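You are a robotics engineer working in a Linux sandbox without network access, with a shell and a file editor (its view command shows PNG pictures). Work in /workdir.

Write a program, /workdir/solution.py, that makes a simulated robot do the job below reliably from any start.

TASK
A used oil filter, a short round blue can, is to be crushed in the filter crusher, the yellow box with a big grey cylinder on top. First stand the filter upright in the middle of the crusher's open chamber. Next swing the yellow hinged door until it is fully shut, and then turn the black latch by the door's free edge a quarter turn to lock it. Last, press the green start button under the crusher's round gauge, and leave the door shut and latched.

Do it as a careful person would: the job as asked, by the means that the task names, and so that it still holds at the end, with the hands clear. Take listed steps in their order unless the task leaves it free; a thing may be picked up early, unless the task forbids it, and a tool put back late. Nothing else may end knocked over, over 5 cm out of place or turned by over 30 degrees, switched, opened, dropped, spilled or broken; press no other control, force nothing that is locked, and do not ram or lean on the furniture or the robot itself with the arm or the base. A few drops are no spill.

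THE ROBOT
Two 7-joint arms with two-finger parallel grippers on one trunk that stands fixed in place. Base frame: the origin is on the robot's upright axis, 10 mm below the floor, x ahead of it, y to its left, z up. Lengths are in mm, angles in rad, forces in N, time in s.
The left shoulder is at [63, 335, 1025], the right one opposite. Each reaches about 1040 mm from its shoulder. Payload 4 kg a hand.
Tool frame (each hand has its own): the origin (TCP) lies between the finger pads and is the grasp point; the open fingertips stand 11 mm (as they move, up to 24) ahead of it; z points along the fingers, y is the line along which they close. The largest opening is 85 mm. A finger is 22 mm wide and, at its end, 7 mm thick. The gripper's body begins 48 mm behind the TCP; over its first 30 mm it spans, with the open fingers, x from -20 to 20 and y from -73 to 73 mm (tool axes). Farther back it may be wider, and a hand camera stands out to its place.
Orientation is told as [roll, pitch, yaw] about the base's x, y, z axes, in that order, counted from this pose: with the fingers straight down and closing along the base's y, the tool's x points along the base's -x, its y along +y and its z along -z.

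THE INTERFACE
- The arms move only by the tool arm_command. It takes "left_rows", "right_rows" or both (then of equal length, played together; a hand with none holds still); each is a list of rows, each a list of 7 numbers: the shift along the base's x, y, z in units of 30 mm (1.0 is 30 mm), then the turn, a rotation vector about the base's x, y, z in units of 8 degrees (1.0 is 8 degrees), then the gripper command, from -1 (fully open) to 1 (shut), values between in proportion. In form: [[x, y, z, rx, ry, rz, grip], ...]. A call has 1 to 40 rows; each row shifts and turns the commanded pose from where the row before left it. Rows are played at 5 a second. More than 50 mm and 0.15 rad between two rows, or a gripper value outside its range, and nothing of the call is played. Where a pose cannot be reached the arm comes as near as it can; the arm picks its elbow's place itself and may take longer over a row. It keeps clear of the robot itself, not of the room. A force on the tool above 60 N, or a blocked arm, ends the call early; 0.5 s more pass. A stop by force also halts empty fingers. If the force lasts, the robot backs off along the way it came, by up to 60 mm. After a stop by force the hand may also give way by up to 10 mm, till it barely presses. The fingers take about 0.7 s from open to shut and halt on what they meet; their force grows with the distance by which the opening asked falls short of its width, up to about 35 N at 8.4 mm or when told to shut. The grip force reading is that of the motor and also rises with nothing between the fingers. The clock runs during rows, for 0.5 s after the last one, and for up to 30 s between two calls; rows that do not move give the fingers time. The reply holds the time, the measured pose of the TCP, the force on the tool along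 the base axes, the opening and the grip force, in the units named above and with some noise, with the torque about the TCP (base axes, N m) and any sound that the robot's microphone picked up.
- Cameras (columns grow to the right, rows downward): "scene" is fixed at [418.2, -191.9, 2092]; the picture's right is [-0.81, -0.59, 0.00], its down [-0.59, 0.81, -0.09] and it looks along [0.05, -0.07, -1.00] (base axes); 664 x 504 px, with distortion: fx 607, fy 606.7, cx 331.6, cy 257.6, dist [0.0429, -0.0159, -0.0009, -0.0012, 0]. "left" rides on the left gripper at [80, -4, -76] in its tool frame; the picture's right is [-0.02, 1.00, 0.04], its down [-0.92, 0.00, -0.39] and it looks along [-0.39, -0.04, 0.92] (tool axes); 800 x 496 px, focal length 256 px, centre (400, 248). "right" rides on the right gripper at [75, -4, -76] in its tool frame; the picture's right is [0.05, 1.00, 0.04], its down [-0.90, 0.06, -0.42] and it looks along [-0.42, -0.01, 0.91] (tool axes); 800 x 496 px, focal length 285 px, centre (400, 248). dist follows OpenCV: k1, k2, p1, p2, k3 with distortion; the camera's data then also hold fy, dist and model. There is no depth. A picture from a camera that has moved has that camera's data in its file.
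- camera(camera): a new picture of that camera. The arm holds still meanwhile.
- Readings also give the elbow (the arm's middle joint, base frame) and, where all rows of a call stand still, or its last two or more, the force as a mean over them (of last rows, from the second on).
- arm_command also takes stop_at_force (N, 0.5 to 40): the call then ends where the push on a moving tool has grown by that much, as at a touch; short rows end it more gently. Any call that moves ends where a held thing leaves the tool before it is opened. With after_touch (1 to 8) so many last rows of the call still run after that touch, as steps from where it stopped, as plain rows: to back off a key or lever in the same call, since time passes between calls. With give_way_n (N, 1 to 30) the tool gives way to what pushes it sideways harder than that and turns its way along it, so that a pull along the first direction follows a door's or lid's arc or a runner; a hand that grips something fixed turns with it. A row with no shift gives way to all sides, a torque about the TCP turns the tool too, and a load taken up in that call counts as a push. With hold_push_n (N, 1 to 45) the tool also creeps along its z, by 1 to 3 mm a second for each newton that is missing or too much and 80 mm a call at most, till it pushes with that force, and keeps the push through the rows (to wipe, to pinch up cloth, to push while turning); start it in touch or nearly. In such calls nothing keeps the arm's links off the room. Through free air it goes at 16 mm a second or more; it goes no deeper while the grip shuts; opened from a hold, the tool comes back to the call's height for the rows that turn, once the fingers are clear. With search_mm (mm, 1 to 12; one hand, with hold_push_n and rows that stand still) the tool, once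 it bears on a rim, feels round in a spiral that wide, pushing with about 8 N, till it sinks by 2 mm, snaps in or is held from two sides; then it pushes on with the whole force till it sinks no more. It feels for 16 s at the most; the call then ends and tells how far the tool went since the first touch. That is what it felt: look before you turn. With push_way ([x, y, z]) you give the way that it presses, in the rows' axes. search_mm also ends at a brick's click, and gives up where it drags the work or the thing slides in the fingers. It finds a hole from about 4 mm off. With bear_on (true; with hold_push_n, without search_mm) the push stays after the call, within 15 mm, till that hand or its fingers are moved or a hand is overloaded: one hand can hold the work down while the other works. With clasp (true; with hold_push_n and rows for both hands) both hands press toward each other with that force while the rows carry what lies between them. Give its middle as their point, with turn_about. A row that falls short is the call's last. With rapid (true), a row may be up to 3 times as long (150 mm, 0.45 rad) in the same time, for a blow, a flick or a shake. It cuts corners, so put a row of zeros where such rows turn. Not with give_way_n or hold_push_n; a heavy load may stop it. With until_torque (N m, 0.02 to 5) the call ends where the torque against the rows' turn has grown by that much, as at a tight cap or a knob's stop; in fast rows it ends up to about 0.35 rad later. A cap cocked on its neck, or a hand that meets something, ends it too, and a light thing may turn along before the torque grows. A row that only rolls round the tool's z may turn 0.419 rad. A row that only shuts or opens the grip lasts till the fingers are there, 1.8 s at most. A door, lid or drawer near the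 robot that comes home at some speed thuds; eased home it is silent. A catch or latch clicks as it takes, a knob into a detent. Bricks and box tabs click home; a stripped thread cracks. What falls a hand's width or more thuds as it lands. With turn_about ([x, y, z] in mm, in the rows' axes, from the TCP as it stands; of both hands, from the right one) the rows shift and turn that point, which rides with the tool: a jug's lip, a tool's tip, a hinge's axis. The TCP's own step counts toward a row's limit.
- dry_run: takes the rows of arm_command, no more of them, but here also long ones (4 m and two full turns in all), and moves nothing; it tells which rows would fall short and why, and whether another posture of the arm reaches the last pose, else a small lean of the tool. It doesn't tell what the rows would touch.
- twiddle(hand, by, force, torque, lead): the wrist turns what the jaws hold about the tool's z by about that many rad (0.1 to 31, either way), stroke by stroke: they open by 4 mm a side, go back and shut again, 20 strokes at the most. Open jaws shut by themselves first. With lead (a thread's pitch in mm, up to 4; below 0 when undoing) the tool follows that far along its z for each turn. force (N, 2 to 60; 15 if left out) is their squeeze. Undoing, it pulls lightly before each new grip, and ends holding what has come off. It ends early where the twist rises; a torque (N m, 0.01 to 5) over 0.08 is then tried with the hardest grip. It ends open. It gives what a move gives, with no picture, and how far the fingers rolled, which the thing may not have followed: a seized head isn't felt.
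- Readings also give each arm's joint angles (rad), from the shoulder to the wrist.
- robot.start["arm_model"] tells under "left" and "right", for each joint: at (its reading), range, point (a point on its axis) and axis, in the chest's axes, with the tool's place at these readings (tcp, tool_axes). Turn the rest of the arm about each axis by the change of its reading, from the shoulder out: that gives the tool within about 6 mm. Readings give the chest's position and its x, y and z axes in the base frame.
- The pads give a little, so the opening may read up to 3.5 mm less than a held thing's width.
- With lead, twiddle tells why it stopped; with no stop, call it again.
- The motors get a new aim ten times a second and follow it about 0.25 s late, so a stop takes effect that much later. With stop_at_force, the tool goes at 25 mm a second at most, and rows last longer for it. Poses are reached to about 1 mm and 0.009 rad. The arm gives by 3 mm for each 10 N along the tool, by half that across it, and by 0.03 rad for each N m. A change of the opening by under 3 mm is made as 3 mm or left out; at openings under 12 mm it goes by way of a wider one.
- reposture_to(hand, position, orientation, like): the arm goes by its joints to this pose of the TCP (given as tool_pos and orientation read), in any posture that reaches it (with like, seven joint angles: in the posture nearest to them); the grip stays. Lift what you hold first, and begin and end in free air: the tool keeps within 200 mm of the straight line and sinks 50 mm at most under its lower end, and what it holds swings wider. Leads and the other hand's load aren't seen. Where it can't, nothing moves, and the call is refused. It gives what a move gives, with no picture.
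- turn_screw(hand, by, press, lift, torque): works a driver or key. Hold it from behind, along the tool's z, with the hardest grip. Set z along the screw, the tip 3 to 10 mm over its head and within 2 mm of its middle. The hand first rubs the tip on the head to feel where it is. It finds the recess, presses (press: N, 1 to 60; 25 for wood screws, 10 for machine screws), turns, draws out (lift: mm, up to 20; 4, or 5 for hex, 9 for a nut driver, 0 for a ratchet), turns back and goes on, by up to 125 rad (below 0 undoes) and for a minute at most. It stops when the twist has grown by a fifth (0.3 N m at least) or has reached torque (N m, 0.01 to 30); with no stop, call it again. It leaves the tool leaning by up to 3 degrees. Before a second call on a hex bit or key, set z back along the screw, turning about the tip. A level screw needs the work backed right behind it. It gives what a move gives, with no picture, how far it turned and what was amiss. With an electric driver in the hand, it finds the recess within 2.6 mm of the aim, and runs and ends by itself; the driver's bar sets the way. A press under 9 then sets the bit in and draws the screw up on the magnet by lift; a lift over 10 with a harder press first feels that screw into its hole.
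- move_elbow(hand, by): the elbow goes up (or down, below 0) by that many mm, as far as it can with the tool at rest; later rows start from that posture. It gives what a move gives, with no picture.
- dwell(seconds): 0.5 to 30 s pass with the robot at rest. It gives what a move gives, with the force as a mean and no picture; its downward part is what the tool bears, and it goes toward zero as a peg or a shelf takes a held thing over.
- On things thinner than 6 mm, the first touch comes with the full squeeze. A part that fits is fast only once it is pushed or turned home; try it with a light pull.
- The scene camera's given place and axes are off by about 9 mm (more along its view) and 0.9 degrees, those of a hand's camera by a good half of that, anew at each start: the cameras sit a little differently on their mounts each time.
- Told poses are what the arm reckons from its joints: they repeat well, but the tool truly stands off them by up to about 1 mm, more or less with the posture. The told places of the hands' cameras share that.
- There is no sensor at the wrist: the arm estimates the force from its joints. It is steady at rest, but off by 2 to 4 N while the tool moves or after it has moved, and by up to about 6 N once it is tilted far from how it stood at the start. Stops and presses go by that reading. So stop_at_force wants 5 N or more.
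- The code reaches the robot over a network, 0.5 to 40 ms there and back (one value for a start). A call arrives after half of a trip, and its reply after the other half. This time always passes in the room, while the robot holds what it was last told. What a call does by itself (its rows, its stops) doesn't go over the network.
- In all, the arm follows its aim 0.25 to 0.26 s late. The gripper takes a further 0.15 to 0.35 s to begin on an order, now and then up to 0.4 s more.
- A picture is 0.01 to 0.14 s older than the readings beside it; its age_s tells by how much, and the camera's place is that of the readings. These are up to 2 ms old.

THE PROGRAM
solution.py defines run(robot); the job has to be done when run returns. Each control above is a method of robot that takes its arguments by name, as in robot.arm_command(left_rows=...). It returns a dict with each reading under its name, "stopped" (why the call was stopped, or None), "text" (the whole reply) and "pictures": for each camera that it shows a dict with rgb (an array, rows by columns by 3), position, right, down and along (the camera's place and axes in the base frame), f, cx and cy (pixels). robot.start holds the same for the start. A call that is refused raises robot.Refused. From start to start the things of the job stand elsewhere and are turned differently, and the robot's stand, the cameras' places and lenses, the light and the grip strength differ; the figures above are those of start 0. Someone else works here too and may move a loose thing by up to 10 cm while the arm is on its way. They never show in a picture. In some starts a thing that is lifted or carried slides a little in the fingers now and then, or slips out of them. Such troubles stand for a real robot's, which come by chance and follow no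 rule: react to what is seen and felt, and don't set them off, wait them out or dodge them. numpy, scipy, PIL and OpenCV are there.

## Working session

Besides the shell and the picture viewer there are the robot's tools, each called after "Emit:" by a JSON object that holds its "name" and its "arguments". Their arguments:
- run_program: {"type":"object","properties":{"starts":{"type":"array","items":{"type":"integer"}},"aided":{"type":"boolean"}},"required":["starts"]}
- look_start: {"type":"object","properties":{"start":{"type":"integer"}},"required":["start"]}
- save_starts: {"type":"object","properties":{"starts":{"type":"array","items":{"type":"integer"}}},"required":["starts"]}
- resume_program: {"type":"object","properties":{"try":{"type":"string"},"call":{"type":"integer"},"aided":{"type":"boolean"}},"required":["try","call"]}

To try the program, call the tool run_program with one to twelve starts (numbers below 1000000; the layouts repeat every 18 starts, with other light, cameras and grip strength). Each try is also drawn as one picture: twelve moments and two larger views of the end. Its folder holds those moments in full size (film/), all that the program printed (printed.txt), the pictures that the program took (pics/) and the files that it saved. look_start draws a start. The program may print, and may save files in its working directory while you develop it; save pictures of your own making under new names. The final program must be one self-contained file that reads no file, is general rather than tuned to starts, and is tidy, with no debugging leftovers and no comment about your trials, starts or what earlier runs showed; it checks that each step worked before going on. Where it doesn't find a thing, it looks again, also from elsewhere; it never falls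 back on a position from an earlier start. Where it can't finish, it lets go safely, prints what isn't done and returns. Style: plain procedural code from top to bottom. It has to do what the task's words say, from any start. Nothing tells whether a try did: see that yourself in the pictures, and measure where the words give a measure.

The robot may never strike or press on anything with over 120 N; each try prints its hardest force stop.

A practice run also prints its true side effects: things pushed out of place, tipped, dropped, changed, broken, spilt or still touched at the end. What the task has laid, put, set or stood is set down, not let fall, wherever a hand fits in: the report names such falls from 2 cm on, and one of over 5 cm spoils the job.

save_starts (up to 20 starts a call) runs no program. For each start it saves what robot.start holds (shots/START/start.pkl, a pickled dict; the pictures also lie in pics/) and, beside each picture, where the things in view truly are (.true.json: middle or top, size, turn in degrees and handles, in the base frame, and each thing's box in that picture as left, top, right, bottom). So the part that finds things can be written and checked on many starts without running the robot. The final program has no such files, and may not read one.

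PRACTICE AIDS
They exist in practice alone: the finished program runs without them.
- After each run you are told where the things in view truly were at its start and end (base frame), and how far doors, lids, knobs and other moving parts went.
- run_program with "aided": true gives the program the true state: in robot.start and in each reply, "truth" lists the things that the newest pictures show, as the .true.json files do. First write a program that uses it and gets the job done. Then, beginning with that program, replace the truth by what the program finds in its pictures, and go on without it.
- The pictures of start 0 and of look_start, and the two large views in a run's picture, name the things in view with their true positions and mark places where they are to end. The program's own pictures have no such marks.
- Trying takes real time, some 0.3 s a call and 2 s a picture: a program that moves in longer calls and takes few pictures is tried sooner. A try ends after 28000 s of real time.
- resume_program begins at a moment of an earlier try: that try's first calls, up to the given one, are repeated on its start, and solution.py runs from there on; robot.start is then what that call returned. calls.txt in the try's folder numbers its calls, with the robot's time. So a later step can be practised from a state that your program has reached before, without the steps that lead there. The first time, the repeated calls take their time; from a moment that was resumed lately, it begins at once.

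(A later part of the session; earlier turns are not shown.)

View /tmp/ends.png

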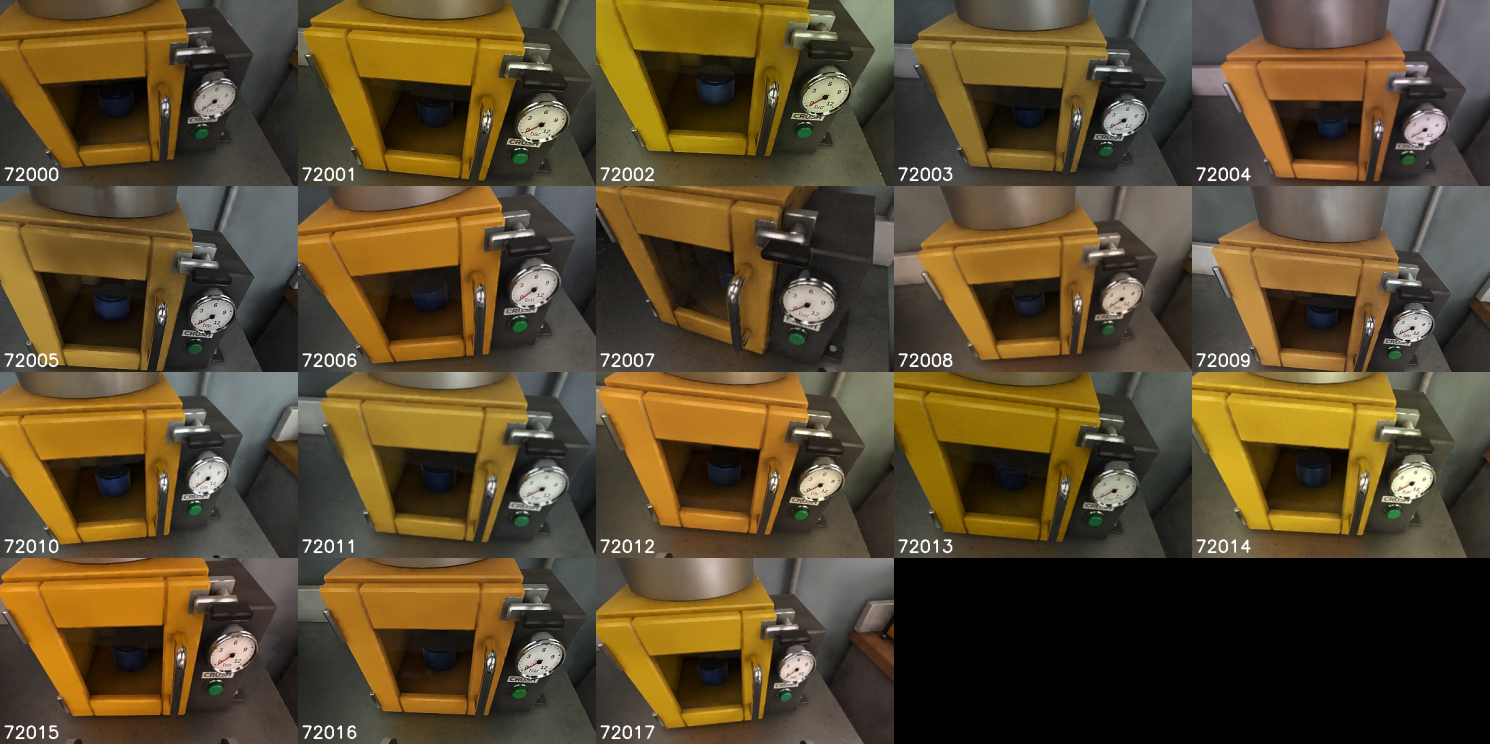

